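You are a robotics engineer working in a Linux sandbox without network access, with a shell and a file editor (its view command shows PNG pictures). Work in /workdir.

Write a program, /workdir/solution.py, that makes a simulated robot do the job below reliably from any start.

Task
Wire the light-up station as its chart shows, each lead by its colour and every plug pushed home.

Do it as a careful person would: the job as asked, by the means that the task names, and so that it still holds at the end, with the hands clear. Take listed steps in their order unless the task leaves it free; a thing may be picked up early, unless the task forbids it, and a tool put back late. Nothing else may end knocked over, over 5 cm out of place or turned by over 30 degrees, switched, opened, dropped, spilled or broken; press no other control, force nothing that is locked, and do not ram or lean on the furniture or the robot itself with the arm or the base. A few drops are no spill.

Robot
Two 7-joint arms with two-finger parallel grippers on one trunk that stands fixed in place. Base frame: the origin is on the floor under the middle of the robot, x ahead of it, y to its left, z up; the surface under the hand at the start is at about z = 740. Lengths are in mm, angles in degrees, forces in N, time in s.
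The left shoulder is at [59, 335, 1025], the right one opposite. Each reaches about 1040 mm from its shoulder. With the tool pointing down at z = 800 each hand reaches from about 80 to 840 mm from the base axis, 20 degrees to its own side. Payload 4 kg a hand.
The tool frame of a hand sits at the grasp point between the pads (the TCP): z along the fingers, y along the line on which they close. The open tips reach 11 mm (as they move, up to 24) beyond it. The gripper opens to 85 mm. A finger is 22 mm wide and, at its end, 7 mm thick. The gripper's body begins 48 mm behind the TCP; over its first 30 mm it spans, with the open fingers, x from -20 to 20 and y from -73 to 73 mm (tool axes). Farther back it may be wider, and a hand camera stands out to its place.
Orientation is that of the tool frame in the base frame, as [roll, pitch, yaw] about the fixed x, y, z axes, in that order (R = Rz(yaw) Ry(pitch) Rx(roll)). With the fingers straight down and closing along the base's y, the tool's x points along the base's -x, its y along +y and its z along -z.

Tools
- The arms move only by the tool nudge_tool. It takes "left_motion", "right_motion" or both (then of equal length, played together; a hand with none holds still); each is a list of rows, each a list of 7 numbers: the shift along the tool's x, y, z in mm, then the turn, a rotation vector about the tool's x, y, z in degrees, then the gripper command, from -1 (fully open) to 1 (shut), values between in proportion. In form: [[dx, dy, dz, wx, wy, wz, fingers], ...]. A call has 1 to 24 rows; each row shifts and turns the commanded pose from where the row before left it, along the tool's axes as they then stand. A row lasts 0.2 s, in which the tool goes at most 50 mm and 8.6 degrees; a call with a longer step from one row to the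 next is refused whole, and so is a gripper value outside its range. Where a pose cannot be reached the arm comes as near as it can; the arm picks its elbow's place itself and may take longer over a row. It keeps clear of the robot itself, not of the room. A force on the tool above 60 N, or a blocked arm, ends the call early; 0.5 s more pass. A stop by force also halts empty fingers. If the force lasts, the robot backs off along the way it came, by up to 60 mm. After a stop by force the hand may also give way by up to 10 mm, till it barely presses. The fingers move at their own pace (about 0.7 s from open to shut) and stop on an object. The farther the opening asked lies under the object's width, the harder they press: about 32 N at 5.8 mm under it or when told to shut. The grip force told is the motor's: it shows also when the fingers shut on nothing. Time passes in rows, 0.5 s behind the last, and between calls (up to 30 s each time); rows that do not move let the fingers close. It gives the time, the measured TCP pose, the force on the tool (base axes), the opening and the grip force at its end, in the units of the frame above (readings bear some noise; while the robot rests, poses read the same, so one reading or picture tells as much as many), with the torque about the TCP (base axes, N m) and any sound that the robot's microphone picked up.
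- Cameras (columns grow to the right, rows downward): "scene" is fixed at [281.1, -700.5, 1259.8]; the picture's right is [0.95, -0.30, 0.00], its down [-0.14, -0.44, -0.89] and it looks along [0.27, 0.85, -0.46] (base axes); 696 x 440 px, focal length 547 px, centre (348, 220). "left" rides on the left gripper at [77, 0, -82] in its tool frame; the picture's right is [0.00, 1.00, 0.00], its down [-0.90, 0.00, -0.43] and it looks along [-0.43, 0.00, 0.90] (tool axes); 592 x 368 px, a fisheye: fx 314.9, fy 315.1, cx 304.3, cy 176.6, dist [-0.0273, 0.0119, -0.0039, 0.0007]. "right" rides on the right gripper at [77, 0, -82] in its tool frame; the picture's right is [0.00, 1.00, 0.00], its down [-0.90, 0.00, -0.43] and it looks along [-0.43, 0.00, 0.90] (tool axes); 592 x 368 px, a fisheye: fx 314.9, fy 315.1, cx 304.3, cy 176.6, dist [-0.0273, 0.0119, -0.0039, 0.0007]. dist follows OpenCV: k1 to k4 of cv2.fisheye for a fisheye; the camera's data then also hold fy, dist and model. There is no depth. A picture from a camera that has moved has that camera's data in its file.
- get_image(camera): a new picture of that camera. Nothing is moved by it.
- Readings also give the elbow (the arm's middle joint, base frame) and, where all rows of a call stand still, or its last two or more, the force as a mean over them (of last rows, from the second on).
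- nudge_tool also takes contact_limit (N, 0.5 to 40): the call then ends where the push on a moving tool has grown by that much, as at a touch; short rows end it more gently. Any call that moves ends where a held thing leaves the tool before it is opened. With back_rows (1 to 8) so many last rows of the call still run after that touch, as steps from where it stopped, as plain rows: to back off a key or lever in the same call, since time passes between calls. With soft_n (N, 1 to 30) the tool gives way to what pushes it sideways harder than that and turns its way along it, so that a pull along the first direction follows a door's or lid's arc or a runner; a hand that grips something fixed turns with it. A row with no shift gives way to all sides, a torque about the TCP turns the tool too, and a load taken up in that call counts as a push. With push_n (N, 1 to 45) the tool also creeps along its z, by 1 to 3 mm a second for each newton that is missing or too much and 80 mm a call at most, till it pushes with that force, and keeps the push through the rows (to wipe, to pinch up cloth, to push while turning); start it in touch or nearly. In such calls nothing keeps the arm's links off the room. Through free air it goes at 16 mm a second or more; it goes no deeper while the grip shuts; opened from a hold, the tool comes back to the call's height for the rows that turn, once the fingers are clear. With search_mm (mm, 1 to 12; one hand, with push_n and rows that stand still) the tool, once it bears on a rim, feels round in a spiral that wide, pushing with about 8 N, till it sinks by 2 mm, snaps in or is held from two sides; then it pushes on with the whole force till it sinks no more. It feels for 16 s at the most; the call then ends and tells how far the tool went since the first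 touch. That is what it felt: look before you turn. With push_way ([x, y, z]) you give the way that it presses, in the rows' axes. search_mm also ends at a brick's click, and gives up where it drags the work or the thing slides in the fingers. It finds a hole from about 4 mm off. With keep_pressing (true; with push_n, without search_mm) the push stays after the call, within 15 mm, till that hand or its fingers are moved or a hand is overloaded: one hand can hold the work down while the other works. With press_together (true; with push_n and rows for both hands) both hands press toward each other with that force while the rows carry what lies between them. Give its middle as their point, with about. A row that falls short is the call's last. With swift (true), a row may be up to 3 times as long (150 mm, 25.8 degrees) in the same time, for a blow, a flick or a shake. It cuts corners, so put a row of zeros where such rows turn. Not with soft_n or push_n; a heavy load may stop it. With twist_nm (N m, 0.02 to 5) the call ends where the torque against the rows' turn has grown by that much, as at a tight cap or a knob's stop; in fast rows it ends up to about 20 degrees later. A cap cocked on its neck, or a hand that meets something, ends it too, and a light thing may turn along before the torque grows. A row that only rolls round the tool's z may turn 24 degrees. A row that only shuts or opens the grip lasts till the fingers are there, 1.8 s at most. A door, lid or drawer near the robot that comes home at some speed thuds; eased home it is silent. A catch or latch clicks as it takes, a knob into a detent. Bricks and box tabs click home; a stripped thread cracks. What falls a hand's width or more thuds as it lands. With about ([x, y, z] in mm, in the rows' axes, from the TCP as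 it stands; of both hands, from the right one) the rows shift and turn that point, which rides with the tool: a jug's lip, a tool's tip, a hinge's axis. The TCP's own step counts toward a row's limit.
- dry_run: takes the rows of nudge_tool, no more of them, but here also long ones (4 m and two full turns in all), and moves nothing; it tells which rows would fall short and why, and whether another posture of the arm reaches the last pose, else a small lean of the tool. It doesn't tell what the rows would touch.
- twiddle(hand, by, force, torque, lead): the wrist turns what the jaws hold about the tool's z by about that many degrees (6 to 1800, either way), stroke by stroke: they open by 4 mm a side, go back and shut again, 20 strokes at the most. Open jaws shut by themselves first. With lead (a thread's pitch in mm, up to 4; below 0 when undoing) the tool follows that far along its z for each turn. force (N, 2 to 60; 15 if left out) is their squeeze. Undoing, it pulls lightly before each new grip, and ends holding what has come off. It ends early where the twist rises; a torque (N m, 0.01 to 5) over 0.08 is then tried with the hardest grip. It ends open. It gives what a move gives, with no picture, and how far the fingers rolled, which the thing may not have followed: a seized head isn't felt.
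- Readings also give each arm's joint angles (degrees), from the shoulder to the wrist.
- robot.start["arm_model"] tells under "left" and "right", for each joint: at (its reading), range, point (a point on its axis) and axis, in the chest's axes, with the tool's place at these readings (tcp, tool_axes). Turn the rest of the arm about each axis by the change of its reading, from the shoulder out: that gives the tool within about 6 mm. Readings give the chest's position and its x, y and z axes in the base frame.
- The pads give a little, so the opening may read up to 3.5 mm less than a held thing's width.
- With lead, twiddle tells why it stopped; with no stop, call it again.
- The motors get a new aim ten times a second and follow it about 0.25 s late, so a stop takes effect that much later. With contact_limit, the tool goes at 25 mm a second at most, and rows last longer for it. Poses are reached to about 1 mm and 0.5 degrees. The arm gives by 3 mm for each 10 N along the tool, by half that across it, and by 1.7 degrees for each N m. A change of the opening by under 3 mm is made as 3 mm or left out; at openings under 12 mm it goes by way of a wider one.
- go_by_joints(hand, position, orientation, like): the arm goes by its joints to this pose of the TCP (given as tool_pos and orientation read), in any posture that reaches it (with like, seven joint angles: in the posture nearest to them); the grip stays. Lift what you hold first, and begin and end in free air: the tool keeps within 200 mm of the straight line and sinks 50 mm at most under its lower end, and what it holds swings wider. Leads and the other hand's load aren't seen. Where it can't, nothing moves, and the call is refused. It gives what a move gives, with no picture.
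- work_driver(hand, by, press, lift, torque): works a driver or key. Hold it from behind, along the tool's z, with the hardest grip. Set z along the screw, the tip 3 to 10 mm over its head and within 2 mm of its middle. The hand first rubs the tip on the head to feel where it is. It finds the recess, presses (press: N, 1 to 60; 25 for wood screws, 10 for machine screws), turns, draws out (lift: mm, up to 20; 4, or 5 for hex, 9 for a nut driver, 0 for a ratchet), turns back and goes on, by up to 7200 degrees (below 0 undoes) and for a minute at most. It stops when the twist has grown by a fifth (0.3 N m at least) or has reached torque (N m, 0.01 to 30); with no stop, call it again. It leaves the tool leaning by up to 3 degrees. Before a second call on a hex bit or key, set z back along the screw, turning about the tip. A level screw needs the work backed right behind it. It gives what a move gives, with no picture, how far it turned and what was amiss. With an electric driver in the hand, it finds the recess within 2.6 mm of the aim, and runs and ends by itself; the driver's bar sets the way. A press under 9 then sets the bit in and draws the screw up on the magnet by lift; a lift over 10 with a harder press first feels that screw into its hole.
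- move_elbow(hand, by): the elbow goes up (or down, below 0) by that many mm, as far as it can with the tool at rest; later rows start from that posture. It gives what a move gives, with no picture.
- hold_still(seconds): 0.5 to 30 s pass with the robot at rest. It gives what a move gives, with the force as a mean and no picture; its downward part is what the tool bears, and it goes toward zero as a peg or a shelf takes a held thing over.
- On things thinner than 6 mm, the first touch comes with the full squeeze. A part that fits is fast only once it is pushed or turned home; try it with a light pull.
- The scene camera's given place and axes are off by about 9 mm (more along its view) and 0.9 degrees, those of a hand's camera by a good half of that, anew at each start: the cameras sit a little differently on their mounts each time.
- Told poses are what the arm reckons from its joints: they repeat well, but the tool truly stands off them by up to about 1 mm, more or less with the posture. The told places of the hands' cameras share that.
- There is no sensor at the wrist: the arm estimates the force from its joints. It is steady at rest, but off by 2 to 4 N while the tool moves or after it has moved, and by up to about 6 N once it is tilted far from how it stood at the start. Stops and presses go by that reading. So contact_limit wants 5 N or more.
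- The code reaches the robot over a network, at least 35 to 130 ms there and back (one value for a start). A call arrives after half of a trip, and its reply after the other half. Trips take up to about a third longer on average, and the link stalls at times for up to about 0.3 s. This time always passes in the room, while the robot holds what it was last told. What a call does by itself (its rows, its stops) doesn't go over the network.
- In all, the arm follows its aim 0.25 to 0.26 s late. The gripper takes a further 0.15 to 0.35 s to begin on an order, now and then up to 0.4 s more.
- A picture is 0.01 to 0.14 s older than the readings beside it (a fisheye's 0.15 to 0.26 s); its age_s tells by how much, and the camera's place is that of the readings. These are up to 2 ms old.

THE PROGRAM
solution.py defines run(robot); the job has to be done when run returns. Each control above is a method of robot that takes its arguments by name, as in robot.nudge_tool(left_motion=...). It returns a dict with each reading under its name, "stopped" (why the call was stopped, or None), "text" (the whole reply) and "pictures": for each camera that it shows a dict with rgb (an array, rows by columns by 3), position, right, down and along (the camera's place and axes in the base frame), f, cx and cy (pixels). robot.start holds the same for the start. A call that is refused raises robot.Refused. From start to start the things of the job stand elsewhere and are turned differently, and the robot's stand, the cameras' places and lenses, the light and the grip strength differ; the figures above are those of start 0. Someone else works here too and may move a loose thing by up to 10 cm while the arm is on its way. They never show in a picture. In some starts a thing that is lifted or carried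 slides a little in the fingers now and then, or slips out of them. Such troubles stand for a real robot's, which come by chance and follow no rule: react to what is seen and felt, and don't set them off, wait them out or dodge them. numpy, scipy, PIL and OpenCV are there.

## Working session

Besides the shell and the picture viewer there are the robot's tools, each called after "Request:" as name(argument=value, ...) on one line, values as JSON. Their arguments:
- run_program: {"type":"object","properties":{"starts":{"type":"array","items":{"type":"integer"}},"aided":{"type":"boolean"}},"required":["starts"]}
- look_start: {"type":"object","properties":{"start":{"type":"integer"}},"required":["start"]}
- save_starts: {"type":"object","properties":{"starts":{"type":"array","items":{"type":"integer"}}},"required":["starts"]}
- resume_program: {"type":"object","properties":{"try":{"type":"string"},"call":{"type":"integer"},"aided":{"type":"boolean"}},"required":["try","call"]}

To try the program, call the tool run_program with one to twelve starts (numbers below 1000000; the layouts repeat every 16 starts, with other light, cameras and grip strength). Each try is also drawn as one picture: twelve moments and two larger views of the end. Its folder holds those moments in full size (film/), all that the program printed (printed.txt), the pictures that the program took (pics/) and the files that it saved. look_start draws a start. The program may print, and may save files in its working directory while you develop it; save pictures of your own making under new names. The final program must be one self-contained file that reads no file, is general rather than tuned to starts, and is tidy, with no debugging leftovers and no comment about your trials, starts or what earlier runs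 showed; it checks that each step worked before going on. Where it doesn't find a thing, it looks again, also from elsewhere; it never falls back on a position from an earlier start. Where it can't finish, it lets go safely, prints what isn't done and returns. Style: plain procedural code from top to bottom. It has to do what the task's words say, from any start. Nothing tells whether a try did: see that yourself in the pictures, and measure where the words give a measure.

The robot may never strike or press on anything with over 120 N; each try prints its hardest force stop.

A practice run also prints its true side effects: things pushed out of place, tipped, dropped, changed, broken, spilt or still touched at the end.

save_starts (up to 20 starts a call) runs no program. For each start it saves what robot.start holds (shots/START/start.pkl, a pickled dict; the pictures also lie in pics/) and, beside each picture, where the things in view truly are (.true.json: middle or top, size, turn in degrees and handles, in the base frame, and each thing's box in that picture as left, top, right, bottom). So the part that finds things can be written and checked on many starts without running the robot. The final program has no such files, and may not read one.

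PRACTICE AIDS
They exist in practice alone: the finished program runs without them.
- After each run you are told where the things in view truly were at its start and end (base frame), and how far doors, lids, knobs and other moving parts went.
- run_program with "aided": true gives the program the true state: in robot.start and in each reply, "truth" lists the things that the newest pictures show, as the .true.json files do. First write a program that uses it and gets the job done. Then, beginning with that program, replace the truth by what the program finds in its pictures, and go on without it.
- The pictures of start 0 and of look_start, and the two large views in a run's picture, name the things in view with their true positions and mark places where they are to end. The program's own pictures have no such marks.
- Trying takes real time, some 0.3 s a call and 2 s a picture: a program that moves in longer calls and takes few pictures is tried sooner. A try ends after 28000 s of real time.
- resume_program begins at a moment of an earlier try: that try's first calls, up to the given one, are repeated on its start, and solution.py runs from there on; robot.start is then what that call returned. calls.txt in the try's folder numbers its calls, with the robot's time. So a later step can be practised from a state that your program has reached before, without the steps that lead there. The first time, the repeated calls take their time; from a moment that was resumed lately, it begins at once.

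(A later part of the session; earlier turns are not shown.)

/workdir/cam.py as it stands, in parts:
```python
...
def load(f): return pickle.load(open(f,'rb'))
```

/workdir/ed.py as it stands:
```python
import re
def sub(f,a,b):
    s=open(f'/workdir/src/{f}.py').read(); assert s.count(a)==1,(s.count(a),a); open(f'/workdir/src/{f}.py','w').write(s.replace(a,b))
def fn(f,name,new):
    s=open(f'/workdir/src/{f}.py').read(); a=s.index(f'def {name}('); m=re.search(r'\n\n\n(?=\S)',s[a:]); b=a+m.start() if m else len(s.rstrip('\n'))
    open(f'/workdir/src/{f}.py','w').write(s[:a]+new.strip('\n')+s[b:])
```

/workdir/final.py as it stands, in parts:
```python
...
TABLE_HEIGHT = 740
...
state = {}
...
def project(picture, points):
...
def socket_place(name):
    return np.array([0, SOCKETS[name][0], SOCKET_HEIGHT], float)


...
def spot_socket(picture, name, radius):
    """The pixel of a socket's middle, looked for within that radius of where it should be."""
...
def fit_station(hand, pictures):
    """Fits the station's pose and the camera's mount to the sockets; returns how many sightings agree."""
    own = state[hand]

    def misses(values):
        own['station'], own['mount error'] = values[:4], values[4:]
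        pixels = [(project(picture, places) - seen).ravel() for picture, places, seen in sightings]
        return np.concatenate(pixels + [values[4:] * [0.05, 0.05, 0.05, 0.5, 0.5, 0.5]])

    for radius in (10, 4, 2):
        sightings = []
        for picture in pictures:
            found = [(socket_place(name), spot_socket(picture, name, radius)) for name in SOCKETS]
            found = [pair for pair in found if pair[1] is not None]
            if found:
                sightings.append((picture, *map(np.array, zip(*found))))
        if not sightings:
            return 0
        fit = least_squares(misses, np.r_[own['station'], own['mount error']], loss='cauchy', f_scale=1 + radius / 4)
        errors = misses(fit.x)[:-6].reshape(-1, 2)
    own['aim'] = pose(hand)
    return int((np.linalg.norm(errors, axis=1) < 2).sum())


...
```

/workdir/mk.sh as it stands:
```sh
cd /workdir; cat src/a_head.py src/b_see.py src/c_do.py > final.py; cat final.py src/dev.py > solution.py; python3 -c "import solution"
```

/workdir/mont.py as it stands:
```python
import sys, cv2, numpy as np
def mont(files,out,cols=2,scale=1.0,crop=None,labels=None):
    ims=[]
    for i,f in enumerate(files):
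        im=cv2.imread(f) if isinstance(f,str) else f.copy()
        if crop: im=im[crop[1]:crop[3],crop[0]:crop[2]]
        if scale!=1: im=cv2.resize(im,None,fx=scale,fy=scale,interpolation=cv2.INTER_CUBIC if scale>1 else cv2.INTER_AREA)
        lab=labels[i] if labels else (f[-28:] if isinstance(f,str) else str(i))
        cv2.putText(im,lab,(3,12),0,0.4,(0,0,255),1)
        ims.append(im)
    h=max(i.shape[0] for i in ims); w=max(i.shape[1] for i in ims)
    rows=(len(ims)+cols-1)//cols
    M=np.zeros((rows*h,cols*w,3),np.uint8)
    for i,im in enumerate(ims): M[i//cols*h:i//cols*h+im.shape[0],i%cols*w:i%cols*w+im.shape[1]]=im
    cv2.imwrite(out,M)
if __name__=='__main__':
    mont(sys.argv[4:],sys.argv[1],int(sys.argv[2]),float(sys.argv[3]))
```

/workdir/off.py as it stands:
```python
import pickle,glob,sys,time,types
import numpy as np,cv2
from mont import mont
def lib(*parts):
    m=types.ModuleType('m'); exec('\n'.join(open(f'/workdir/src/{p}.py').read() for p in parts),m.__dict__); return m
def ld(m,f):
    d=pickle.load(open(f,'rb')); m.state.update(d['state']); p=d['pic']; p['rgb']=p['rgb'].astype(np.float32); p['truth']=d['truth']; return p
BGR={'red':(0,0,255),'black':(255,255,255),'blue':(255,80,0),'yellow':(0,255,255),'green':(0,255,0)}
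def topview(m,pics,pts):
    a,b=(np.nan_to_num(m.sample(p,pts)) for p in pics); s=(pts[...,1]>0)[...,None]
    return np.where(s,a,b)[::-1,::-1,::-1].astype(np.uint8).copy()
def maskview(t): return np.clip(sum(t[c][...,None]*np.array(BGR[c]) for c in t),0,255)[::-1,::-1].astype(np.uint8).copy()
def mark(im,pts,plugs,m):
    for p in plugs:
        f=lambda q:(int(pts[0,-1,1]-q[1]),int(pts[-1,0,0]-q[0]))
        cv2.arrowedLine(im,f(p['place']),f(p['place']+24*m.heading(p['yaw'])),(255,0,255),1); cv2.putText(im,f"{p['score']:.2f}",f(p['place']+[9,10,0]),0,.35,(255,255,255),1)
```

Request:
run_program(starts=[0,4,12,14,8,10], aided=true)

```text
start 0: the program ran to its end; ended at 377 s after 261 calls; force stops 0; side effects: none; picture: runs/015_start0/film.png
truly, at the start (base frame, mm): red lead middle [613.0, -26.0, 742.0]; red plug middle [619.0, 176.0, 746.0], turned -2.0 degrees; red plug middle [607.0, -227.0, 746.0], turned 178.0 degrees; blue lead middle [532.0, -34.0, 744.0]; blue plug middle [537.0, 166.0, 746.0], turned -4.0 degrees; blue plug middle [527.0, -235.0, 745.0], turned 176.0 degrees; black lead middle [541.0, 62.0, 742.0]; black plug middle [598.0, 252.0, 746.0], turned -13.0 degrees; black plug middle [505.0, -134.0, 746.0], turned 179.0 degrees; yellow lead middle [466.0, 35.0, 742.0]; yellow plug middle [462.0, 238.0, 746.0], turned 1.0 degrees; yellow plug middle [469.0, -168.0, 746.0], turned -179.0 degrees; green lead middle [419.0, 46.0, 742.0]; green plug middle [401.0, 249.0, 745.0], turned 5.0 degrees; green plug middle [435.0, -157.0, 745.0], turned -175.0 degrees; brass guide plate middle [500.0, -445.0, 744.0], turned -86.0 degrees
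truly, at the end (base frame, mm): red lead middle [541.0, 119.0, 758.0]; red plug middle [646.0, 175.0, 776.0], turned -90.0 degrees; red plug middle [646.0, 66.0, 776.0], turned -90.0 degrees; blue lead middle [540.0, -96.0, 758.0]; blue plug middle [646.0, -66.0, 776.0], turned -91.0 degrees; blue plug middle [646.0, -130.0, 776.0], turned -89.0 degrees; black lead middle [540.0, 163.0, 759.0]; black plug middle [646.0, 217.0, 776.0], turned -90.0 degrees; black plug middle [646.0, 110.0, 776.0], turned -90.0 degrees; yellow lead middle [543.0, -99.0, 760.0]; yellow plug middle [648.0, -22.0, 776.0], turned -90.0 degrees; yellow plug middle [648.0, -172.0, 776.0], turned -90.0 degrees; green lead middle [567.0, -118.0, 768.0]; green plug middle [648.0, 22.0, 776.0], turned -90.0 degrees; green plug middle [648.0, -256.0, 776.0], turned -90.0 degrees; brass guide plate middle [500.0, -445.0, 744.0], turned -86.0 degrees
All five leads are plugged in.

start 4: the program ran to its end; ended at 422 s after 284 calls; force stops 0; side effects: none; picture: runs/015_start4/film.png
truly, at the start (base frame, mm): red lead middle [580.0, 59.0, 742.0]; red plug middle [551.0, 258.0, 746.0], turned 8.0 degrees; red plug middle [605.0, -140.0, 746.0], turned -175.0 degrees; blue lead middle [566.0, -8.0, 743.0]; blue plug middle [580.0, 191.0, 746.0], turned -12.0 degrees; blue plug middle [575.0, -209.0, 745.0], turned -179.0 degrees; black lead middle [498.0, -55.0, 742.0]; black plug middle [487.0, 146.0, 746.0], turned 3.0 degrees; black plug middle [508.0, -256.0, 746.0], turned -177.0 degrees; yellow lead middle [464.0, 53.0, 742.0]; yellow plug middle [460.0, 256.0, 746.0], turned 1.0 degrees; yellow plug middle [467.0, -150.0, 746.0], turned -179.0 degrees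; green lead middle [405.0, 27.0, 742.0]; green plug middle [401.0, 231.0, 745.0], turned 1.0 degrees; green plug middle [408.0, -176.0, 745.0], turned -179.0 degrees; brass guide plate middle [500.0, -445.0, 744.0], turned -86.0 degrees
truly, at the end (base frame, mm): red lead middle [540.0, 119.0, 758.0]; red plug middle [645.0, 175.0, 776.0], turned -90.0 degrees; red plug middle [646.0, 66.0, 776.0], turned -90.0 degrees; blue lead middle [540.0, -95.0, 759.0]; blue plug middle [646.0, -66.0, 776.0], turned -91.0 degrees; blue plug middle [646.0, -130.0, 776.0], turned -89.0 degrees; black lead middle [540.0, 164.0, 759.0]; black plug middle [646.0, 217.0, 776.0], turned -90.0 degrees; black plug middle [645.0, 110.0, 776.0], turned -90.0 degrees; yellow lead middle [543.0, -99.0, 760.0]; yellow plug middle [648.0, -22.0, 776.0], turned -90.0 degrees; yellow plug middle [648.0, -172.0, 776.0], turned -90.0 degrees; green lead middle [567.0, -118.0, 768.0]; green plug middle [647.0, 22.0, 776.0], turned -90.0 degrees; green plug middle [648.0, -256.0, 776.0], turned -90.0 degrees; brass guide plate middle [500.0, -445.0, 744.0], turned -86.0 degrees
All five leads are plugged in.

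start 12: the program ran to its end; ended at 471 s after 329 calls; force stops 0; side effects: none; picture: runs/015_start12/film.png
truly, at the start (base frame, mm): red lead middle [635.0, -16.0, 742.0]; red plug middle [637.0, 185.0, 746.0], turned -1.0 degrees; red plug middle [632.0, -217.0, 746.0], turned 179.0 degrees; blue lead middle [537.0, 44.0, 742.0]; blue plug middle [525.0, 245.0, 745.0], turned 3.0 degrees; blue plug middle [547.0, -157.0, 745.0], turned -177.0 degrees; black lead middle [620.0, 52.0, 742.0]; black plug middle [628.0, 253.0, 746.0], turned -3.0 degrees; black plug middle [610.0, -149.0, 746.0], turned 178.0 degrees; yellow lead middle [456.0, 23.0, 742.0]; yellow plug middle [454.0, 226.0, 746.0], turned 0.0 degrees; yellow plug middle [456.0, -180.0, 746.0], turned -180.0 degrees; green lead middle [489.0, -46.0, 742.0]; green plug middle [486.0, 158.0, 745.0], turned 1.0 degrees; green plug middle [491.0, -249.0, 745.0], turned -179.0 degrees; brass guide plate middle [500.0, -445.0, 744.0], turned -86.0 degrees
truly, at the end (base frame, mm): red lead middle [540.0, 121.0, 762.0]; red plug middle [645.0, 175.0, 776.0], turned -170.0 degrees; red plug middle [646.0, 66.0, 776.0], turned 28.0 degrees; blue lead middle [540.0, -98.0, 758.0]; blue plug middle [646.0, -66.0, 776.0], turned -90.0 degrees; blue plug middle [646.0, -130.0, 776.0], turned -90.0 degrees; black lead middle [540.0, 162.0, 759.0]; black plug middle [646.0, 217.0, 776.0], turned -90.0 degrees; black plug middle [646.0, 110.0, 776.0], turned -90.0 degrees; yellow lead middle [543.0, -97.0, 760.0]; yellow plug middle [648.0, -22.0, 776.0], turned -90.0 degrees; yellow plug middle [648.0, -172.0, 776.0], turned -90.0 degrees; green lead middle [567.0, -117.0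, 768.0]; green plug middle [648.0, 22.0, 776.0], turned -90.0 degrees; green plug middle [647.0, -256.0, 776.0], turned -90.0 degrees; brass guide plate middle [500.0, -445.0, 744.0], turned -86.0 degrees
All five leads are plugged in.

start 14: the program ran to its end; ended at 428 s after 296 calls; force stops 0; side effects: none; picture: runs/015_start14/film.png
truly, at the start (base frame, mm): red lead middle [626.0, 6.0, 742.0]; red plug middle [612.0, 206.0, 746.0], turned 6.0 degrees; red plug middle [636.0, -195.0, 746.0], turned -177.0 degrees; blue lead middle [604.0, -92.0, 742.0]; blue plug middle [609.0, 109.0, 745.0], turned -2.0 degrees; blue plug middle [596.0, -293.0, 745.0], turned 178.0 degrees; black lead middle [556.0, 9.0, 742.0]; black plug middle [545.0, 210.0, 746.0], turned 3.0 degrees; black plug middle [564.0, -192.0, 746.0], turned -177.0 degrees; yellow lead middle [473.0, -33.0, 742.0]; yellow plug middle [478.0, 170.0, 746.0], turned -2.0 degrees; yellow plug middle [466.0, -236.0, 746.0], turned 178.0 degrees; green lead middle [428.0, -1.0, 742.0]; green plug middle [446.0, 202.0, 745.0], turned -5.0 degrees; green plug middle [408.0, -203.0, 745.0], turned 175.0 degrees; brass guide plate middle [500.0, -495.0, 744.0], turned -86.0 degrees
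truly, at the end (base frame, mm): red lead middle [541.0, 70.0, 758.0]; red plug middle [646.0, 125.0, 776.0], turned -90.0 degrees; red plug middle [646.0, 16.0, 776.0], turned -90.0 degrees; blue lead middle [540.0, -147.0, 759.0]; blue plug middle [646.0, -116.0, 776.0], turned -91.0 degrees; blue plug middle [646.0, -180.0, 776.0], turned -89.0 degrees; black lead middle [540.0, 112.0, 759.0]; black plug middle [645.0, 167.0, 776.0], turned -90.0 degrees; black plug middle [646.0, 60.0, 776.0], turned -90.0 degrees; yellow lead middle [543.0, -148.0, 760.0]; yellow plug middle [648.0, -72.0, 776.0], turned -90.0 degrees; yellow plug middle [648.0, -222.0, 776.0], turned -90.0 degrees; green lead middle [567.0, -168.0, 768.0]; green plug middle [648.0, -28.0, 776.0], turned -89.0 degrees; green plug middle [649.0, -306.0, 776.0], turned -90.0 degrees; brass guide plate middle [500.0, -495.0, 744.0], turned -86.0 degrees
All five leads are plugged in.

start 8: the program ran to its end; ended at 443 s after 295 calls; force stops 0; side effects: none; picture: runs/015_start8/film.png
truly, at the start (base frame, mm): red lead middle [607.0, 56.0, 743.0]; red plug middle [636.0, 256.0, 746.0], turned -8.0 degrees; red plug middle [570.0, -142.0, 748.0], turned 169.0 degrees; blue lead middle [576.0, -39.0, 742.0]; blue plug middle [567.0, 161.0, 745.0], turned 2.0 degrees; blue plug middle [584.0, -240.0, 745.0], turned -178.0 degrees; black lead middle [491.0, 41.0, 742.0]; black plug middle [475.0, 242.0, 746.0], turned 4.0 degrees; black plug middle [504.0, -160.0, 746.0], turned -176.0 degrees; yellow lead middle [470.0, -28.0, 742.0]; yellow plug middle [461.0, 175.0, 746.0], turned 2.0 degrees; yellow plug middle [476.0, -231.0, 746.0], turned -178.0 degrees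; green lead middle [423.0, -36.0, 742.0]; green plug middle [413.0, 167.0, 745.0], turned 2.0 degrees; green plug middle [431.0, -239.0, 745.0], turned -178.0 degrees; brass guide plate middle [500.0, -445.0, 744.0], turned -86.0 degrees
truly, at the end (base frame, mm): red lead middle [540.0, 119.0, 758.0]; red plug middle [646.0, 175.0, 776.0], turned -90.0 degrees; red plug middle [646.0, 66.0, 776.0], turned -90.0 degrees; blue lead middle [540.0, -96.0, 757.0]; blue plug middle [646.0, -66.0, 776.0], turned -90.0 degrees; blue plug middle [646.0, -130.0, 776.0], turned -90.0 degrees; black lead middle [540.0, 164.0, 759.0]; black plug middle [646.0, 217.0, 776.0], turned -90.0 degrees; black plug middle [646.0, 110.0, 776.0], turned -90.0 degrees; yellow lead middle [543.0, -98.0, 760.0]; yellow plug middle [648.0, -22.0, 776.0], turned -90.0 degrees; yellow plug middle [648.0, -172.0, 776.0], turned -90.0 degrees; green lead middle [567.0, -117.0, 767.0]; green plug middle [648.0, 22.0, 776.0], turned -90.0 degrees; green plug middle [649.0, -256.0, 776.0], turned -90.0 degrees; brass guide plate middle [500.0, -445.0, 744.0], turned -86.0 degrees
All five leads are plugged in.

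start 10: the program ran to its end; ended at 375 s after 261 calls; force stops 0; side effects: none; picture: runs/015_start10/film.png
truly, at the start (base frame, mm): red lead middle [669.0, -22.0, 742.0]; red plug middle [681.0, 179.0, 746.0], turned -4.0 degrees; red plug middle [655.0, -223.0, 746.0], turned 176.0 degrees; blue lead middle [599.0, -95.0, 742.0]; blue plug middle [607.0, 106.0, 745.0], turned -2.0 degrees; blue plug middle [590.0, -295.0, 745.0], turned 178.0 degrees; black lead middle [563.0, -31.0, 742.0]; black plug middle [561.0, 170.0, 746.0], turned 0.0 degrees; black plug middle [562.0, -233.0, 746.0], turned -180.0 degrees; yellow lead middle [518.0, -62.0, 742.0]; yellow plug middle [517.0, 141.0, 746.0], turned 0.0 degrees; yellow plug middle [517.0, -265.0, 746.0], turned -180.0 degrees; green lead middle [478.0, -10.0, 742.0]; green plug middle [484.0, 193.0, 745.0], turned -2.0 degrees; green plug middle [470.0, -214.0, 745.0], turned 178.0 degrees; brass guide plate middle [550.0, -495.0, 744.0], turned -86.0 degrees
truly, at the end (base frame, mm): red lead middle [591.0, 70.0, 758.0]; red plug middle [696.0, 125.0, 776.0], turned -90.0 degrees; red plug middle [696.0, 16.0, 776.0], turned -90.0 degrees; blue lead middle [589.0, -147.0, 759.0]; blue plug middle [696.0, -115.0, 776.0], turned -91.0 degrees; blue plug middle [696.0, -180.0, 776.0], turned -89.0 degrees; black lead middle [590.0, 114.0, 759.0]; black plug middle [696.0, 167.0, 776.0], turned -90.0 degrees; black plug middle [696.0, 60.0, 776.0], turned -90.0 degrees; yellow lead middle [593.0, -147.0, 760.0]; yellow plug middle [698.0, -72.0, 775.0], turned -90.0 degrees; yellow plug middle [698.0, -222.0, 776.0], turned -90.0 degrees; green lead middle [617.0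, -168.0, 768.0]; green plug middle [698.0, -28.0, 776.0], turned -90.0 degrees; green plug middle [698.0, -306.0, 776.0], turned -90.0 degrees; brass guide plate middle [550.0, -495.0, 744.0], turned -86.0 degrees
All five leads are plugged in.
```

```bash
cd /workdir; python3 br.py 'runs/015*'
```

```text
015_start0 [659.9 -0. 740.1 0.] [659.7 -0.4 739.8 0.1] s0:10 blue>black shift(black [-155 -133] -92 0) [-155 -160 6] s1:10 blue>black BLUE + + s2:8 RED + + s3:6 BLACK + + s4:4 YELLOW + + s5:2 GREEN + + s6:0
015_start10 [709.5 -49.2 739.6 0.2] [709.7 -48.5 738.7 0.2] s0:10 rake(red [-27 228] 84 0) s1:10 BLUE + + s2:8 RED + + s3:6 YELLOW + + s4:4 BLACK + + s5:2 GREEN + + s6:0
015_start12 [659. -1.2 738.5 -0.] [658.8 0.8 738.6 0.1] s0:10 rake(red [ -27 -217] -88 0) s1:10 rake(red [-22 182] 84 0) s2:10 rake(black [-31 254] 72 0) s3:10 shift(green [-173 155] 88 0) [-170 235 5] s4:10 RED x x x x x x + + s5:8 BLACK + + s6:6 BLUE + + s7:4 YELLOW + + s8:2 GREEN + + s9:0
015_start14 [659.7 -49.5 739.8 0.1] [659.5 -49.6 740.5 0.] s0:10 rake(red [ -22 -145] -84 0) s1:10 shift(black [ -94 -142] -84 0) [ -95 -170 6] s2:10 shift(red [ -50 -145] -84 0) [ -45 -175 6] s3:10 BLUE + + s4:8 RED + + s5:6 BLACK + + s6:4 YELLOW + + s7:2 GREEN + + s8:0
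015_start4 [659.2 -0.5 739. -0.1] [658.4 1.3 740.2 0.2] s0:10 blue>red shift(black [-173 144] 92 0) [-180 180 6] s1:10 blue>red shift(red [ -54 -139] -80 0) [ -55 -170 6] s2:10 blue>red BLUE + + s3:8 RED + + s4:6 BLACK + + s5:4 YELLOW + + s6:2 GREEN + + s7:0
015_start8 [659.6 0.1 739.5 0.1] [659.1 -0.4 740.9 0.1] s0:10 red>blue rake(red [-22 255] 80 0) s1:10 red>blue shift(blue [-93 160] 92 0) [-105 210 5] s2:10 red>blue RED + + s3:8 BLUE + + s4:6 BLACK + + s5:4 shift(yellow [-195 172] 88 0) [-205 170 6] s6:4 YELLOW + + s7:2 GREEN + + s8:0
```

```bash
cd /workdir; cat > t4.py <<'E'
from off import *
from scipy.optimize import least_squares
np.set_printoptions(precision=2,suppress=True,linewidth=200)
m=lib('a_head'); OFF={2:(0,100),9:(0,-50),14:(0,-50),10:(50,-50),15:(0,-100)}
D=[]
for d in sorted(glob.glob('runs/01[45]*')):
    if d=='runs/014_start0': continue
    st=int(d.split('start')[1])%16; dx,dy=OFF.get(st,(0,0))
    for h in('left','right'):
        pics=[ld(m,f) for f in sorted(glob.glob(f'{d}/p*_calibrate_{h}.pkl'))]; ld(m,sorted(glob.glob(d+'/p*survey*'))[0])
        S=[]
        for k,p in enumerate(pics):
            f=[(m.socket_place(n),m.spot_socket(p,n,2),i) for i,n in enumerate(m.SOCKETS)]; f=[x for x in f if x[1] is not None]
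            q={a:b for a,b in p.items() if a not in('rgb','truth')}
            if f: S.append((q,*map(np.array,zip(*f)),k))
        D.append((d[5:],h,np.array([660+dx,dy,740,0]),dict(m.state[h]),S))
pickle.dump(D,open('v/cal.pkl','wb'))
E
python3 t4.py; cat > t5.py <<'E'
from off import *
from scipy.optimize import least_squares
np.set_printoptions(precision=2,suppress=True,linewidth=200)
m=lib('a_head'); D=pickle.load(open('v/cal.pkl','rb'))
def solve(h,own,S,lens=0,zp=0,skip=(),pv=0,fs=1.5):
    o=m.state[h]=dict(own); S=[s for s in S if s[4] not in skip]
    def res(v,split=False):
        o['mount error']=v[4:10]; E=[]
        for p,X,uv,idx,k in S:
            o['station']=v[:4]+np.r_[v[14+3*k:17+3*k],0]*(pv>0)
            q=dict(p); q['f']=p['f']*(1+v[10]/100*lens); q['fy']=p['fy']*(1+v[10]/100*lens); q['cx']=p['cx']+v[11]*(lens>1); q['cy']=p['cy']+v[12]*(lens>1)
            E.append(m.project(q,X)-uv)
        if split: return E
        return np.r_[np.concatenate(E).ravel(),v[4:10]*[.05,.05,.05,.5,.5,.5],v[10:14]*[.3,.1,.1,1],(v[2]-740)*zp,v[14:]*(pv or 1)]
    v=least_squares(res,np.r_[own['station'],own['mount error'],np.zeros(28)],loss='soft_l1',f_scale=fs).x
    return v,res(v,True)
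if __name__=='__main__':
  for kw in (dict(),dict(lens=1),dict(lens=2),dict(zp=3),dict(pv=1),dict(pv=1,lens=1),dict(pv=1,zp=2),dict(skip=(7,)),dict(skip=(0,))):
    R=[solve(h,own,S,**kw) for d,h,t,own,S in D]; E=np.array([r[0][:4]-x[2] for r,x in zip(R,D)])
    print(kw,'mean',E.mean(0),'sd',E.std(0),'maxy',abs(E[:,1]).max().round(2),'rms px',np.mean([np.sqrt((np.concatenate(r[1])**2).mean()) for r in R]).round(2), 'f',np.array([r[0][10] for r in R])[:6])
    if not kw: print('  y',E[:,1]); print('  n',[sum(len(s[1]) for s in x[4]) for x in D])
E
python3 t5.py
```

```text
{} mean [-0.59  0.19 -0.38  0.06] sd [0.4  0.68 0.65 0.08] maxy 1.55 rms px 0.19 f [0. 0. 0. 0. 0. 0.]
  y [ 0.37 -0.22  0.1  -0.19 -0.02 -0.36  0.79  1.55 -1.18  0.78  0.52  0.41 -0.52  1.32  0.12 -0.39]
  n [57, 54, 58, 51, 55, 55, 53, 48, 54, 53, 52, 55, 56, 48, 56, 49]
{'lens': 1} mean [-0.59  0.19 -0.38  0.06] sd [0.4  0.69 0.63 0.08] maxy 1.57 rms px 0.19 f [ 0.11 -0.08 -0.04 -0.04  0.07 -0.02]
{'lens': 2} mean [-0.59  0.2  -0.32  0.06] sd [0.4  0.69 0.61 0.08] maxy 1.56 rms px 0.19 f [ 0.08 -0.05 -0.01 -0.03  0.04 -0.01]
{'zp': 3} mean [-0.6   0.19 -0.03  0.06] sd [0.4  0.66 0.05 0.08] maxy 1.47 rms px 0.2 f [0. 0. 0. 0. 0. 0.]
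{'pv': 1} mean [-0.55  0.19 -0.41  0.04] sd [0.36 0.56 0.62 0.06] maxy 1.15 rms px 0.08 f [-0. -0. -0.  0. -0.  0.]
{'pv': 1, 'lens': 1} mean [-0.56  0.19 -0.41  0.04] sd [0.36 0.56 0.57 0.06] maxy 1.17 rms px 0.08 f [ 0.06 -0.04 -0.01 -0.04  0.    0.01]
{'pv': 1, 'zp': 2} mean [-0.57  0.2  -0.01  0.04] sd [0.36 0.54 0.02 0.06] maxy 1.09 rms px 0.09 f [-0.  0.  0. -0. -0.  0.]
{'skip': (7,)} mean [-0.65  0.17 -0.4   0.07] sd [0.45 0.62 0.64 0.09] maxy 1.21 rms px 0.19 f [0. 0. 0. 0. 0. 0.]
{'skip': (0,)} mean [-0.56  0.18 -0.34  0.05] sd [0.4  0.67 0.63 0.08] maxy 1.53 rms px 0.18 f [0. 0. 0. 0. 0. 0.]
```

```bash
cd /workdir; python3 - <<'E'
from ed import *
sub('a_head',"""        return np.concatenate(pixels + [values[4:] * [0.05, 0.05, 0.05, 0.5, 0.5, 0.5]])
""","""        return np.concatenate(pixels + [values[4:] * [0.05, 0.05, 0.05, 0.5, 0.5, 0.5], [2 * (values[2] - TABLE_HEIGHT)]])
""")
sub('a_head',"misses(fit.x)[:-6]","misses(fit.x)[:-7]")
E
sh mk.sh
```

```text
(no output)
```

Request:
run_program(starts=[51,53,54,55,57,59,61,63])

```text
start 51: the program ran to its end; ended at 376 s after 265 calls; force stops 0; side effects: none; picture: runs/016_start51/film.png
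truly, at the start (base frame, mm): red lead middle [628.0, 32.0, 742.0]; red plug middle [629.0, 233.0, 746.0], turned -1.0 degrees; red plug middle [625.0, -169.0, 746.0], turned 179.0 degrees; blue lead middle [576.0, -1.0, 742.0]; blue plug middle [562.0, 199.0, 745.0], turned 4.0 degrees; blue plug middle [589.0, -202.0, 745.0], turned -176.0 degrees; black lead middle [515.0, -6.0, 742.0]; black plug middle [517.0, 195.0, 746.0], turned -1.0 degrees; black plug middle [512.0, -208.0, 746.0], turned 179.0 degrees; yellow lead middle [474.0, -10.0, 742.0]; yellow plug middle [474.0, 193.0, 746.0], turned 0.0 degrees; yellow plug middle [473.0, -213.0, 746.0], turned 180.0 degrees; green lead middle [435.0, -27.0, 742.0]; green plug middle [425.0, 177.0, 745.0], turned 3.0 degrees; green plug middle [444.0, -230.0, 745.0], turned -177.0 degrees; brass guide plate middle [500.0, -445.0, 744.0], turned -86.0 degrees
truly, at the end (base frame, mm): red lead middle [541.0, 120.0, 756.0]; red plug middle [646.0, 175.0, 775.0], turned -90.0 degrees; red plug middle [646.0, 66.0, 776.0], turned -90.0 degrees; blue lead middle [539.0, -97.0, 759.0]; blue plug middle [646.0, -66.0, 776.0], turned -91.0 degrees; blue plug middle [646.0, -130.0, 776.0], turned -88.0 degrees; black lead middle [539.0, 164.0, 758.0]; black plug middle [646.0, 217.0, 775.0], turned -90.0 degrees; black plug middle [645.0, 110.0, 776.0], turned -90.0 degrees; yellow lead middle [543.0, -98.0, 760.0]; yellow plug middle [648.0, -22.0, 776.0], turned -90.0 degrees; yellow plug middle [648.0, -172.0, 776.0], turned -90.0 degrees; green lead middle [567.0, -117.0, 768.0]; green plug middle [648.0, 22.0, 776.0], turned -90.0 degrees; green plug middle [649.0, -256.0, 776.0], turned -90.0 degrees; brass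 guide plate middle [500.0, -445.0, 744.0], turned -86.0 degrees
All five leads are plugged in.

start 53: the program ran to its end; ended at 374 s after 265 calls; force stops 0; side effects: none; picture: runs/016_start53/film.png
truly, at the start (base frame, mm): red lead middle [603.0, -42.0, 742.0]; red plug middle [593.0, 159.0, 746.0], turned 3.0 degrees; red plug middle [611.0, -243.0, 746.0], turned -177.0 degrees; blue lead middle [534.0, 14.0, 742.0]; blue plug middle [538.0, 215.0, 745.0], turned -1.0 degrees; blue plug middle [528.0, -187.0, 745.0], turned 179.0 degrees; black lead middle [486.0, -41.0, 742.0]; black plug middle [482.0, 160.0, 746.0], turned 1.0 degrees; black plug middle [488.0, -243.0, 746.0], turned -179.0 degrees; yellow lead middle [461.0, 52.0, 742.0]; yellow plug middle [464.0, 255.0, 746.0], turned -1.0 degrees; yellow plug middle [455.0, -151.0, 746.0], turned 179.0 degrees; green lead middle [405.0, 29.0, 742.0]; green plug middle [408.0, 233.0, 745.0], turned -1.0 degrees; green plug middle [401.0, -174.0, 745.0], turned 179.0 degrees; brass guide plate middle [500.0, -445.0, 744.0], turned -86.0 degrees
truly, at the end (base frame, mm): red lead middle [541.0, 120.0, 756.0]; red plug middle [646.0, 175.0, 775.0], turned -90.0 degrees; red plug middle [646.0, 66.0, 776.0], turned -90.0 degrees; blue lead middle [540.0, -95.0, 757.0]; blue plug middle [646.0, -66.0, 776.0], turned -90.0 degrees; blue plug middle [646.0, -130.0, 776.0], turned -90.0 degrees; black lead middle [540.0, 164.0, 758.0]; black plug middle [646.0, 217.0, 775.0], turned -90.0 degrees; black plug middle [646.0, 110.0, 776.0], turned -90.0 degrees; yellow lead middle [543.0, -98.0, 759.0]; yellow plug middle [648.0, -22.0, 776.0], turned -90.0 degrees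; yellow plug middle [648.0, -172.0, 776.0], turned -90.0 degrees; green lead middle [567.0, -117.0, 767.0]; green plug middle [648.0, 22.0, 775.0], turned -90.0 degrees; green plug middle [648.0, -256.0, 776.0], turned -90.0 degrees; brass guide plate middle [500.0, -445.0, 744.0], turned -86.0 degrees
All five leads are plugged in.

start 54: the program ran to its end; ended at 401 s after 278 calls; force stops 0; side effects: none; picture: runs/016_start54/film.png
truly, at the start (base frame, mm): red lead middle [620.0, -43.0, 742.0]; red plug middle [631.0, 158.0, 746.0], turned -4.0 degrees; red plug middle [607.0, -244.0, 746.0], turned 176.0 degrees; blue lead middle [536.0, 51.0, 742.0]; blue plug middle [505.0, 249.0, 745.0], turned 15.0 degrees; blue plug middle [562.0, -148.0, 745.0], turned -171.0 degrees; black lead middle [511.0, -29.0, 742.0]; black plug middle [508.0, 172.0, 746.0], turned 2.0 degrees; black plug middle [511.0, -230.0, 746.0], turned -180.0 degrees; yellow lead middle [468.0, -41.0, 742.0]; yellow plug middle [459.0, 162.0, 746.0], turned 2.0 degrees; yellow plug middle [475.0, -244.0, 746.0], turned -178.0 degrees; green lead middle [428.0, 15.0, 742.0]; green plug middle [411.0, 217.0, 745.0], turned 4.0 degrees; green plug middle [443.0, -188.0, 745.0], turned -176.0 degrees; brass guide plate middle [500.0, -445.0, 744.0], turned -86.0 degrees
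truly, at the end (base frame, mm): red lead middle [541.0, 119.0, 758.0]; red plug middle [646.0, 175.0, 776.0], turned -90.0 degrees; red plug middle [646.0, 66.0, 776.0], turned -90.0 degrees; blue lead middle [540.0, -97.0, 758.0]; blue plug middle [646.0, -66.0, 776.0], turned -91.0 degrees; blue plug middle [646.0, -130.0, 776.0], turned -90.0 degrees; black lead middle [540.0, 163.0, 759.0]; black plug middle [646.0, 217.0, 776.0], turned -90.0 degrees; black plug middle [646.0, 110.0, 776.0], turned -90.0 degrees; yellow lead middle [543.0, -98.0, 760.0]; yellow plug middle [648.0, -22.0, 776.0], turned -90.0 degrees; yellow plug middle [648.0, -172.0, 776.0], turned -90.0 degrees; green lead middle [567.0, -117.0, 767.0]; green plug middle [648.0, 22.0, 776.0], turned -90.0 degrees; green plug middle [648.0, -256.0, 776.0], turned -90.0 degrees; brass guide plate middle [500.0, -445.0, 744.0], turned -86.0 degrees
All five leads are plugged in.

start 55: the program ran to its end; ended at 360 s after 249 calls; force stops 0; side effects: none; picture: runs/016_start55/film.png
truly, at the start (base frame, mm): red lead middle [611.0, 32.0, 742.0]; red plug middle [595.0, 233.0, 746.0], turned 4.0 degrees; red plug middle [626.0, -169.0, 746.0], turned -176.0 degrees; blue lead middle [559.0, 40.0, 742.0]; blue plug middle [559.0, 241.0, 745.0], turned 0.0 degrees; blue plug middle [557.0, -161.0, 745.0], turned 180.0 degrees; black lead middle [509.0, 34.0, 742.0]; black plug middle [501.0, 235.0, 746.0], turned 2.0 degrees; black plug middle [515.0, -167.0, 746.0], turned -178.0 degrees; yellow lead middle [474.0, -4.0, 744.0]; yellow plug middle [463.0, 198.0, 746.0], turned -1.0 degrees; yellow plug middle [471.0, -206.0, 746.0], turned 176.0 degrees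; green lead middle [467.0, -38.0, 742.0]; green plug middle [429.0, 161.0, 745.0], turned 2.0 degrees; green plug middle [516.0, -235.0, 745.0], turned -167.0 degrees; brass guide plate middle [500.0, -445.0, 744.0], turned -86.0 degrees
truly, at the end (base frame, mm): red lead middle [541.0, 119.0, 757.0]; red plug middle [646.0, 175.0, 776.0], turned -90.0 degrees; red plug middle [646.0, 66.0, 776.0], turned -91.0 degrees; blue lead middle [540.0, -97.0, 758.0]; blue plug middle [646.0, -66.0, 776.0], turned -90.0 degrees; blue plug middle [646.0, -130.0, 776.0], turned -90.0 degrees; black lead middle [540.0, 163.0, 759.0]; black plug middle [646.0, 217.0, 776.0], turned -90.0 degrees; black plug middle [646.0, 110.0, 776.0], turned -90.0 degrees; yellow lead middle [543.0, -97.0, 760.0]; yellow plug middle [648.0, -22.0, 776.0], turned -90.0 degrees; yellow plug middle [648.0, -172.0, 776.0], turned -90.0 degrees; green lead middle [567.0, -117.0, 767.0]; green plug middle [648.0, 22.0, 776.0], turned -90.0 degrees; green plug middle [649.0, -256.0, 776.0], turned -90.0 degrees; brass guide plate middle [500.0, -445.0, 744.0], turned -86.0 degrees
All five leads are plugged in.

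start 57: the program ran to its end; ended at 364 s after 251 calls; force stops 0; side effects: none; picture: runs/016_start57/film.png
truly, at the start (base frame, mm): red lead middle [606.0, -73.0, 742.0]; red plug middle [613.0, 128.0, 746.0], turned -2.0 degrees; red plug middle [597.0, -274.0, 746.0], turned 178.0 degrees; blue lead middle [552.0, -81.0, 742.0]; blue plug middle [553.0, 120.0, 745.0], turned -1.0 degrees; blue plug middle [549.0, -282.0, 745.0], turned 179.0 degrees; black lead middle [511.0, -47.0, 742.0]; black plug middle [511.0, 154.0, 746.0], turned 0.0 degrees; black plug middle [511.0, -249.0, 746.0], turned -180.0 degrees; yellow lead middle [478.0, -52.0, 742.0]; yellow plug middle [478.0, 151.0, 746.0], turned 0.0 degrees; yellow plug middle [476.0, -255.0, 746.0], turned 180.0 degrees; green lead middle [430.0, -1.0, 742.0]; green plug middle [446.0, 202.0, 745.0], turned -5.0 degrees; green plug middle [413.0, -204.0, 745.0], turned 175.0 degrees; brass guide plate middle [500.0, -495.0, 744.0], turned -86.0 degrees
truly, at the end (base frame, mm): red lead middle [540.0, 70.0, 758.0]; red plug middle [645.0, 125.0, 776.0], turned -90.0 degrees; red plug middle [646.0, 16.0, 776.0], turned -90.0 degrees; blue lead middle [539.0, -147.0, 758.0]; blue plug middle [646.0, -116.0, 776.0], turned -90.0 degrees; blue plug middle [646.0, -180.0, 776.0], turned -90.0 degrees; black lead middle [540.0, 114.0, 759.0]; black plug middle [646.0, 167.0, 776.0], turned -90.0 degrees; black plug middle [646.0, 60.0, 776.0], turned -90.0 degrees; yellow lead middle [543.0, -147.0, 760.0]; yellow plug middle [648.0, -72.0, 776.0], turned -90.0 degrees; yellow plug middle [648.0, -222.0, 776.0], turned -90.0 degrees; green lead middle [567.0,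 -167.0, 767.0]; green plug middle [648.0, -28.0, 776.0], turned -90.0 degrees; green plug middle [648.0, -306.0, 776.0], turned -90.0 degrees; brass guide plate middle [500.0, -495.0, 744.0], turned -86.0 degrees
All five leads are plugged in.

start 59: the program ran to its end; ended at 379 s after 262 calls; force stops 0; side effects: none; picture: runs/016_start59/film.png
truly, at the start (base frame, mm): red lead middle [595.0, 56.0, 742.0]; red plug middle [595.0, 257.0, 746.0], turned 0.0 degrees; red plug middle [594.0, -146.0, 746.0], turned 180.0 degrees; blue lead middle [559.0, -37.0, 742.0]; blue plug middle [555.0, 164.0, 745.0], turned 1.0 degrees; blue plug middle [561.0, -238.0, 745.0], turned -179.0 degrees; black lead middle [509.0, 17.0, 742.0]; black plug middle [504.0, 219.0, 746.0], turned 1.0 degrees; black plug middle [512.0, -184.0, 746.0], turned -179.0 degrees; yellow lead middle [460.0, -23.0, 742.0]; yellow plug middle [455.0, 180.0, 746.0], turned 1.0 degrees; yellow plug middle [463.0, -226.0, 746.0], turned -179.0 degrees; green lead middle [422.0, -18.0, 742.0]; green plug middle [410.0, 185.0, 745.0], turned 3.0 degrees; green plug middle [433.0, -221.0, 745.0], turned -177.0 degrees; brass guide plate middle [500.0, -445.0, 744.0], turned -86.0 degrees
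truly, at the end (base frame, mm): red lead middle [541.0, 120.0, 758.0]; red plug middle [646.0, 175.0, 776.0], turned -90.0 degrees; red plug middle [646.0, 66.0, 776.0], turned -90.0 degrees; blue lead middle [540.0, -97.0, 758.0]; blue plug middle [646.0, -66.0, 776.0], turned -91.0 degrees; blue plug middle [646.0, -130.0, 776.0], turned -89.0 degrees; black lead middle [540.0, 163.0, 759.0]; black plug middle [646.0, 217.0, 776.0], turned -90.0 degrees; black plug middle [646.0, 110.0, 776.0], turned -90.0 degrees; yellow lead middle [543.0, -98.0, 760.0]; yellow plug middle [648.0, -22.0, 776.0], turned -90.0 degrees; yellow plug middle [648.0, -172.0, 776.0], turned -90.0 degrees; green lead middle [567.0, -118.0, 767.0]; green plug middle [648.0, 22.0, 776.0], turned -90.0 degrees; green plug middle [648.0, -256.0, 776.0], turned -90.0 degrees; brass guide plate middle [500.0, -445.0, 744.0], turned -86.0 degrees
All five leads are plugged in.

start 61: the program ran to its end; ended at 396 s after 265 calls; force stops 0; side effects: none; picture: runs/016_start61/film.png
truly, at the start (base frame, mm): red lead middle [620.0, 8.0, 742.0]; red plug middle [617.0, 210.0, 746.0], turned 1.0 degrees; red plug middle [622.0, -193.0, 746.0], turned -179.0 degrees; blue lead middle [549.0, -36.0, 742.0]; blue plug middle [549.0, 165.0, 745.0], turned 0.0 degrees; blue plug middle [547.0, -237.0, 745.0], turned 180.0 degrees; black lead middle [505.0, 54.0, 742.0]; black plug middle [501.0, 255.0, 746.0], turned 1.0 degrees; black plug middle [507.0, -148.0, 746.0], turned -179.0 degrees; yellow lead middle [469.0, -11.0, 742.0]; yellow plug middle [466.0, 192.0, 746.0], turned 1.0 degrees; yellow plug middle [471.0, -214.0, 746.0], turned -179.0 degrees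; green lead middle [420.0, 3.0, 742.0]; green plug middle [406.0, 206.0, 745.0], turned 4.0 degrees; green plug middle [432.0, -201.0, 745.0], turned -176.0 degrees; brass guide plate middle [500.0, -445.0, 744.0], turned -86.0 degrees
truly, at the end (base frame, mm): red lead middle [541.0, 120.0, 758.0]; red plug middle [646.0, 175.0, 776.0], turned -90.0 degrees; red plug middle [646.0, 66.0, 776.0], turned -90.0 degrees; blue lead middle [540.0, -96.0, 758.0]; blue plug middle [646.0, -66.0, 776.0], turned -90.0 degrees; blue plug middle [646.0, -130.0, 776.0], turned -89.0 degrees; black lead middle [540.0, 164.0, 759.0]; black plug middle [646.0, 217.0, 776.0], turned -90.0 degrees; black plug middle [646.0, 110.0, 776.0], turned -90.0 degrees; yellow lead middle [543.0, -97.0, 760.0]; yellow plug middle [648.0, -22.0, 776.0], turned -90.0 degrees; yellow plug middle [648.0, -172.0, 776.0], turned -90.0 degrees; green lead middle [567.0, -118.0, 767.0]; green plug middle [648.0, 22.0, 775.0], turned -90.0 degrees; green plug middle [649.0, -256.0, 776.0], turned -90.0 degrees; brass guide plate middle [500.0, -445.0, 744.0], turned -86.0 degrees
All five leads are plugged in.

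start 63: the program ran to its end; ended at 488 s after 331 calls; force stops 0; side effects: none; picture: runs/016_start63/film.png
truly, at the start (base frame, mm): red lead middle [622.0, -64.0, 742.0]; red plug middle [636.0, 137.0, 746.0], turned -4.0 degrees; red plug middle [607.0, -264.0, 746.0], turned 176.0 degrees; blue lead middle [532.0, -56.0, 744.0]; blue plug middle [515.0, 144.0, 745.0], turned 3.0 degrees; blue plug middle [540.0, -256.0, 745.0], turned 178.0 degrees; black lead middle [550.0, -51.0, 742.0]; black plug middle [595.0, 145.0, 746.0], turned -15.0 degrees; black plug middle [495.0, -243.0, 746.0], turned 170.0 degrees; yellow lead middle [465.0, -132.0, 742.0]; yellow plug middle [460.0, 71.0, 746.0], turned 1.0 degrees; yellow plug middle [468.0, -335.0, 746.0], turned -179.0 degrees; green lead middle [429.0, -138.0, 742.0]; green plug middle [430.0, 65.0, 745.0], turned 0.0 degrees; green plug middle [427.0, -342.0, 745.0], turned 180.0 degrees; brass guide plate middle [500.0, -545.0, 744.0], turned -86.0 degrees
truly, at the end (base frame, mm): red lead middle [541.0, 19.0, 757.0]; red plug middle [646.0, 75.0, 776.0], turned -90.0 degrees; red plug middle [646.0, -34.0, 776.0], turned -90.0 degrees; blue lead middle [540.0, -196.0, 758.0]; blue plug middle [646.0, -166.0, 776.0], turned -91.0 degrees; blue plug middle [646.0, -230.0, 776.0], turned -90.0 degrees; black lead middle [540.0, 64.0, 758.0]; black plug middle [646.0, 117.0, 776.0], turned -90.0 degrees; black plug middle [646.0, 10.0, 776.0], turned -90.0 degrees; yellow lead middle [543.0, -198.0, 760.0]; yellow plug middle [648.0, -122.0, 776.0], turned -90.0 degrees; yellow plug middle [648.0, -272.0, 776.0], turned -90.0 degrees; green lead middle [567.0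, -217.0, 767.0]; green plug middle [648.0, -78.0, 776.0], turned -90.0 degrees; green plug middle [649.0, -356.0, 776.0], turned -90.0 degrees; brass guide plate middle [500.0, -545.0, 744.0], turned -86.0 degrees
All five leads are plugged in.
```

```bash
cd /workdir; python3 br.py 'runs/016*'
```

```text
016_start51 [659.7 1.2 739.8 0.1] [658.3 1.8 737.7 0.2] s0:10 shift(black [-143 194] 88 0) [-145 205 6] s1:10 BLUE + + s2:8 RED + + s3:6 YELLOW + + s4:4 BLACK + + s5:2 GREEN + + s6:0
016_start53 [659.5 0. 739.9 0.] [659.2 0.4 739.9 0.1] s0:10 shift(black [-177 159] 88 0) [-180 180 6] s1:10 RED + + s2:8 BLUE + + s3:6 BLACK + + s4:4 YELLOW + + s5:2 GREEN + + s6:0
016_start54 [659.1 -0.5 740. -0.] [659.4 0.4 740. 0.1] s0:10 rake(red [-28 156] 84 0) s1:10 shift(black [-150 172] 88 0) [-165 195 6] s2:10 RED + + s3:8 BLUE + + s4:6 BLACK + + s5:4 YELLOW + + s6:2 GREEN + + s7:0
016_start55 [659.9 0.6 740.1 0.1] [659.5 0.6 740.2 0.1] s0:10 yellow>green RED + + s1:8 yellow>green BLUE + + s2:6 yellow>green BLACK + + s3:4 yellow>green YELLOW + + s4:2 GREEN + + s5:0
016_start57 [659.6 -49.5 739.9 0.1] [659.4 -50.3 740. 0.] s0:10 BLUE + x + s1:8 RED + + s2:6 YELLOW + + s3:4 BLACK + + s4:2 GREEN + + s5:0
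016_start59 [659.9 -0.2 740.1 0.] [659.5 -0.2 740. 0.1] s0:10 shift(red [ -66 -145] -88 0) [ -60 -175 6] s1:10 BLUE + + s2:8 RED + + s3:6 BLACK + + s4:4 YELLOW + + s5:2 GREEN + + s6:0
016_start61 [659.6 0.4 740.1 0.1] [659.2 0. 739.9 0.1] s0:10 shift(black [-152 -147] -88 0) [-170 -165 6] s1:10 BLUE + + s2:8 RED + + s3:6 YELLOW + + s4:4 BLACK + + s5:2 GREEN + + s6:0
016_start63 [659. -99.5 739.9 0.] [659.5 -99.4 739.9 0.] s0:10 blue>black rake(red [-23 236] 84 0) s1:10 blue>black shift(red [ -52 -163] -92 0) [ -50 -205 6] s2:10 blue>black shift(black [-164 -143] -100 0) [-170 -155 6] s3:10 blue>black shift(red [ -49 -206] -88 0) [ -45 -215 6] s4:10 blue>black RED + + s5:8 blue>black BLUE + + s6:6 BLACK + + s7:4 shift(yellow [-197 169] 88 0) [-195 200 6] s8:4 YELLOW + + s9:2 GREEN + + s10:0
```

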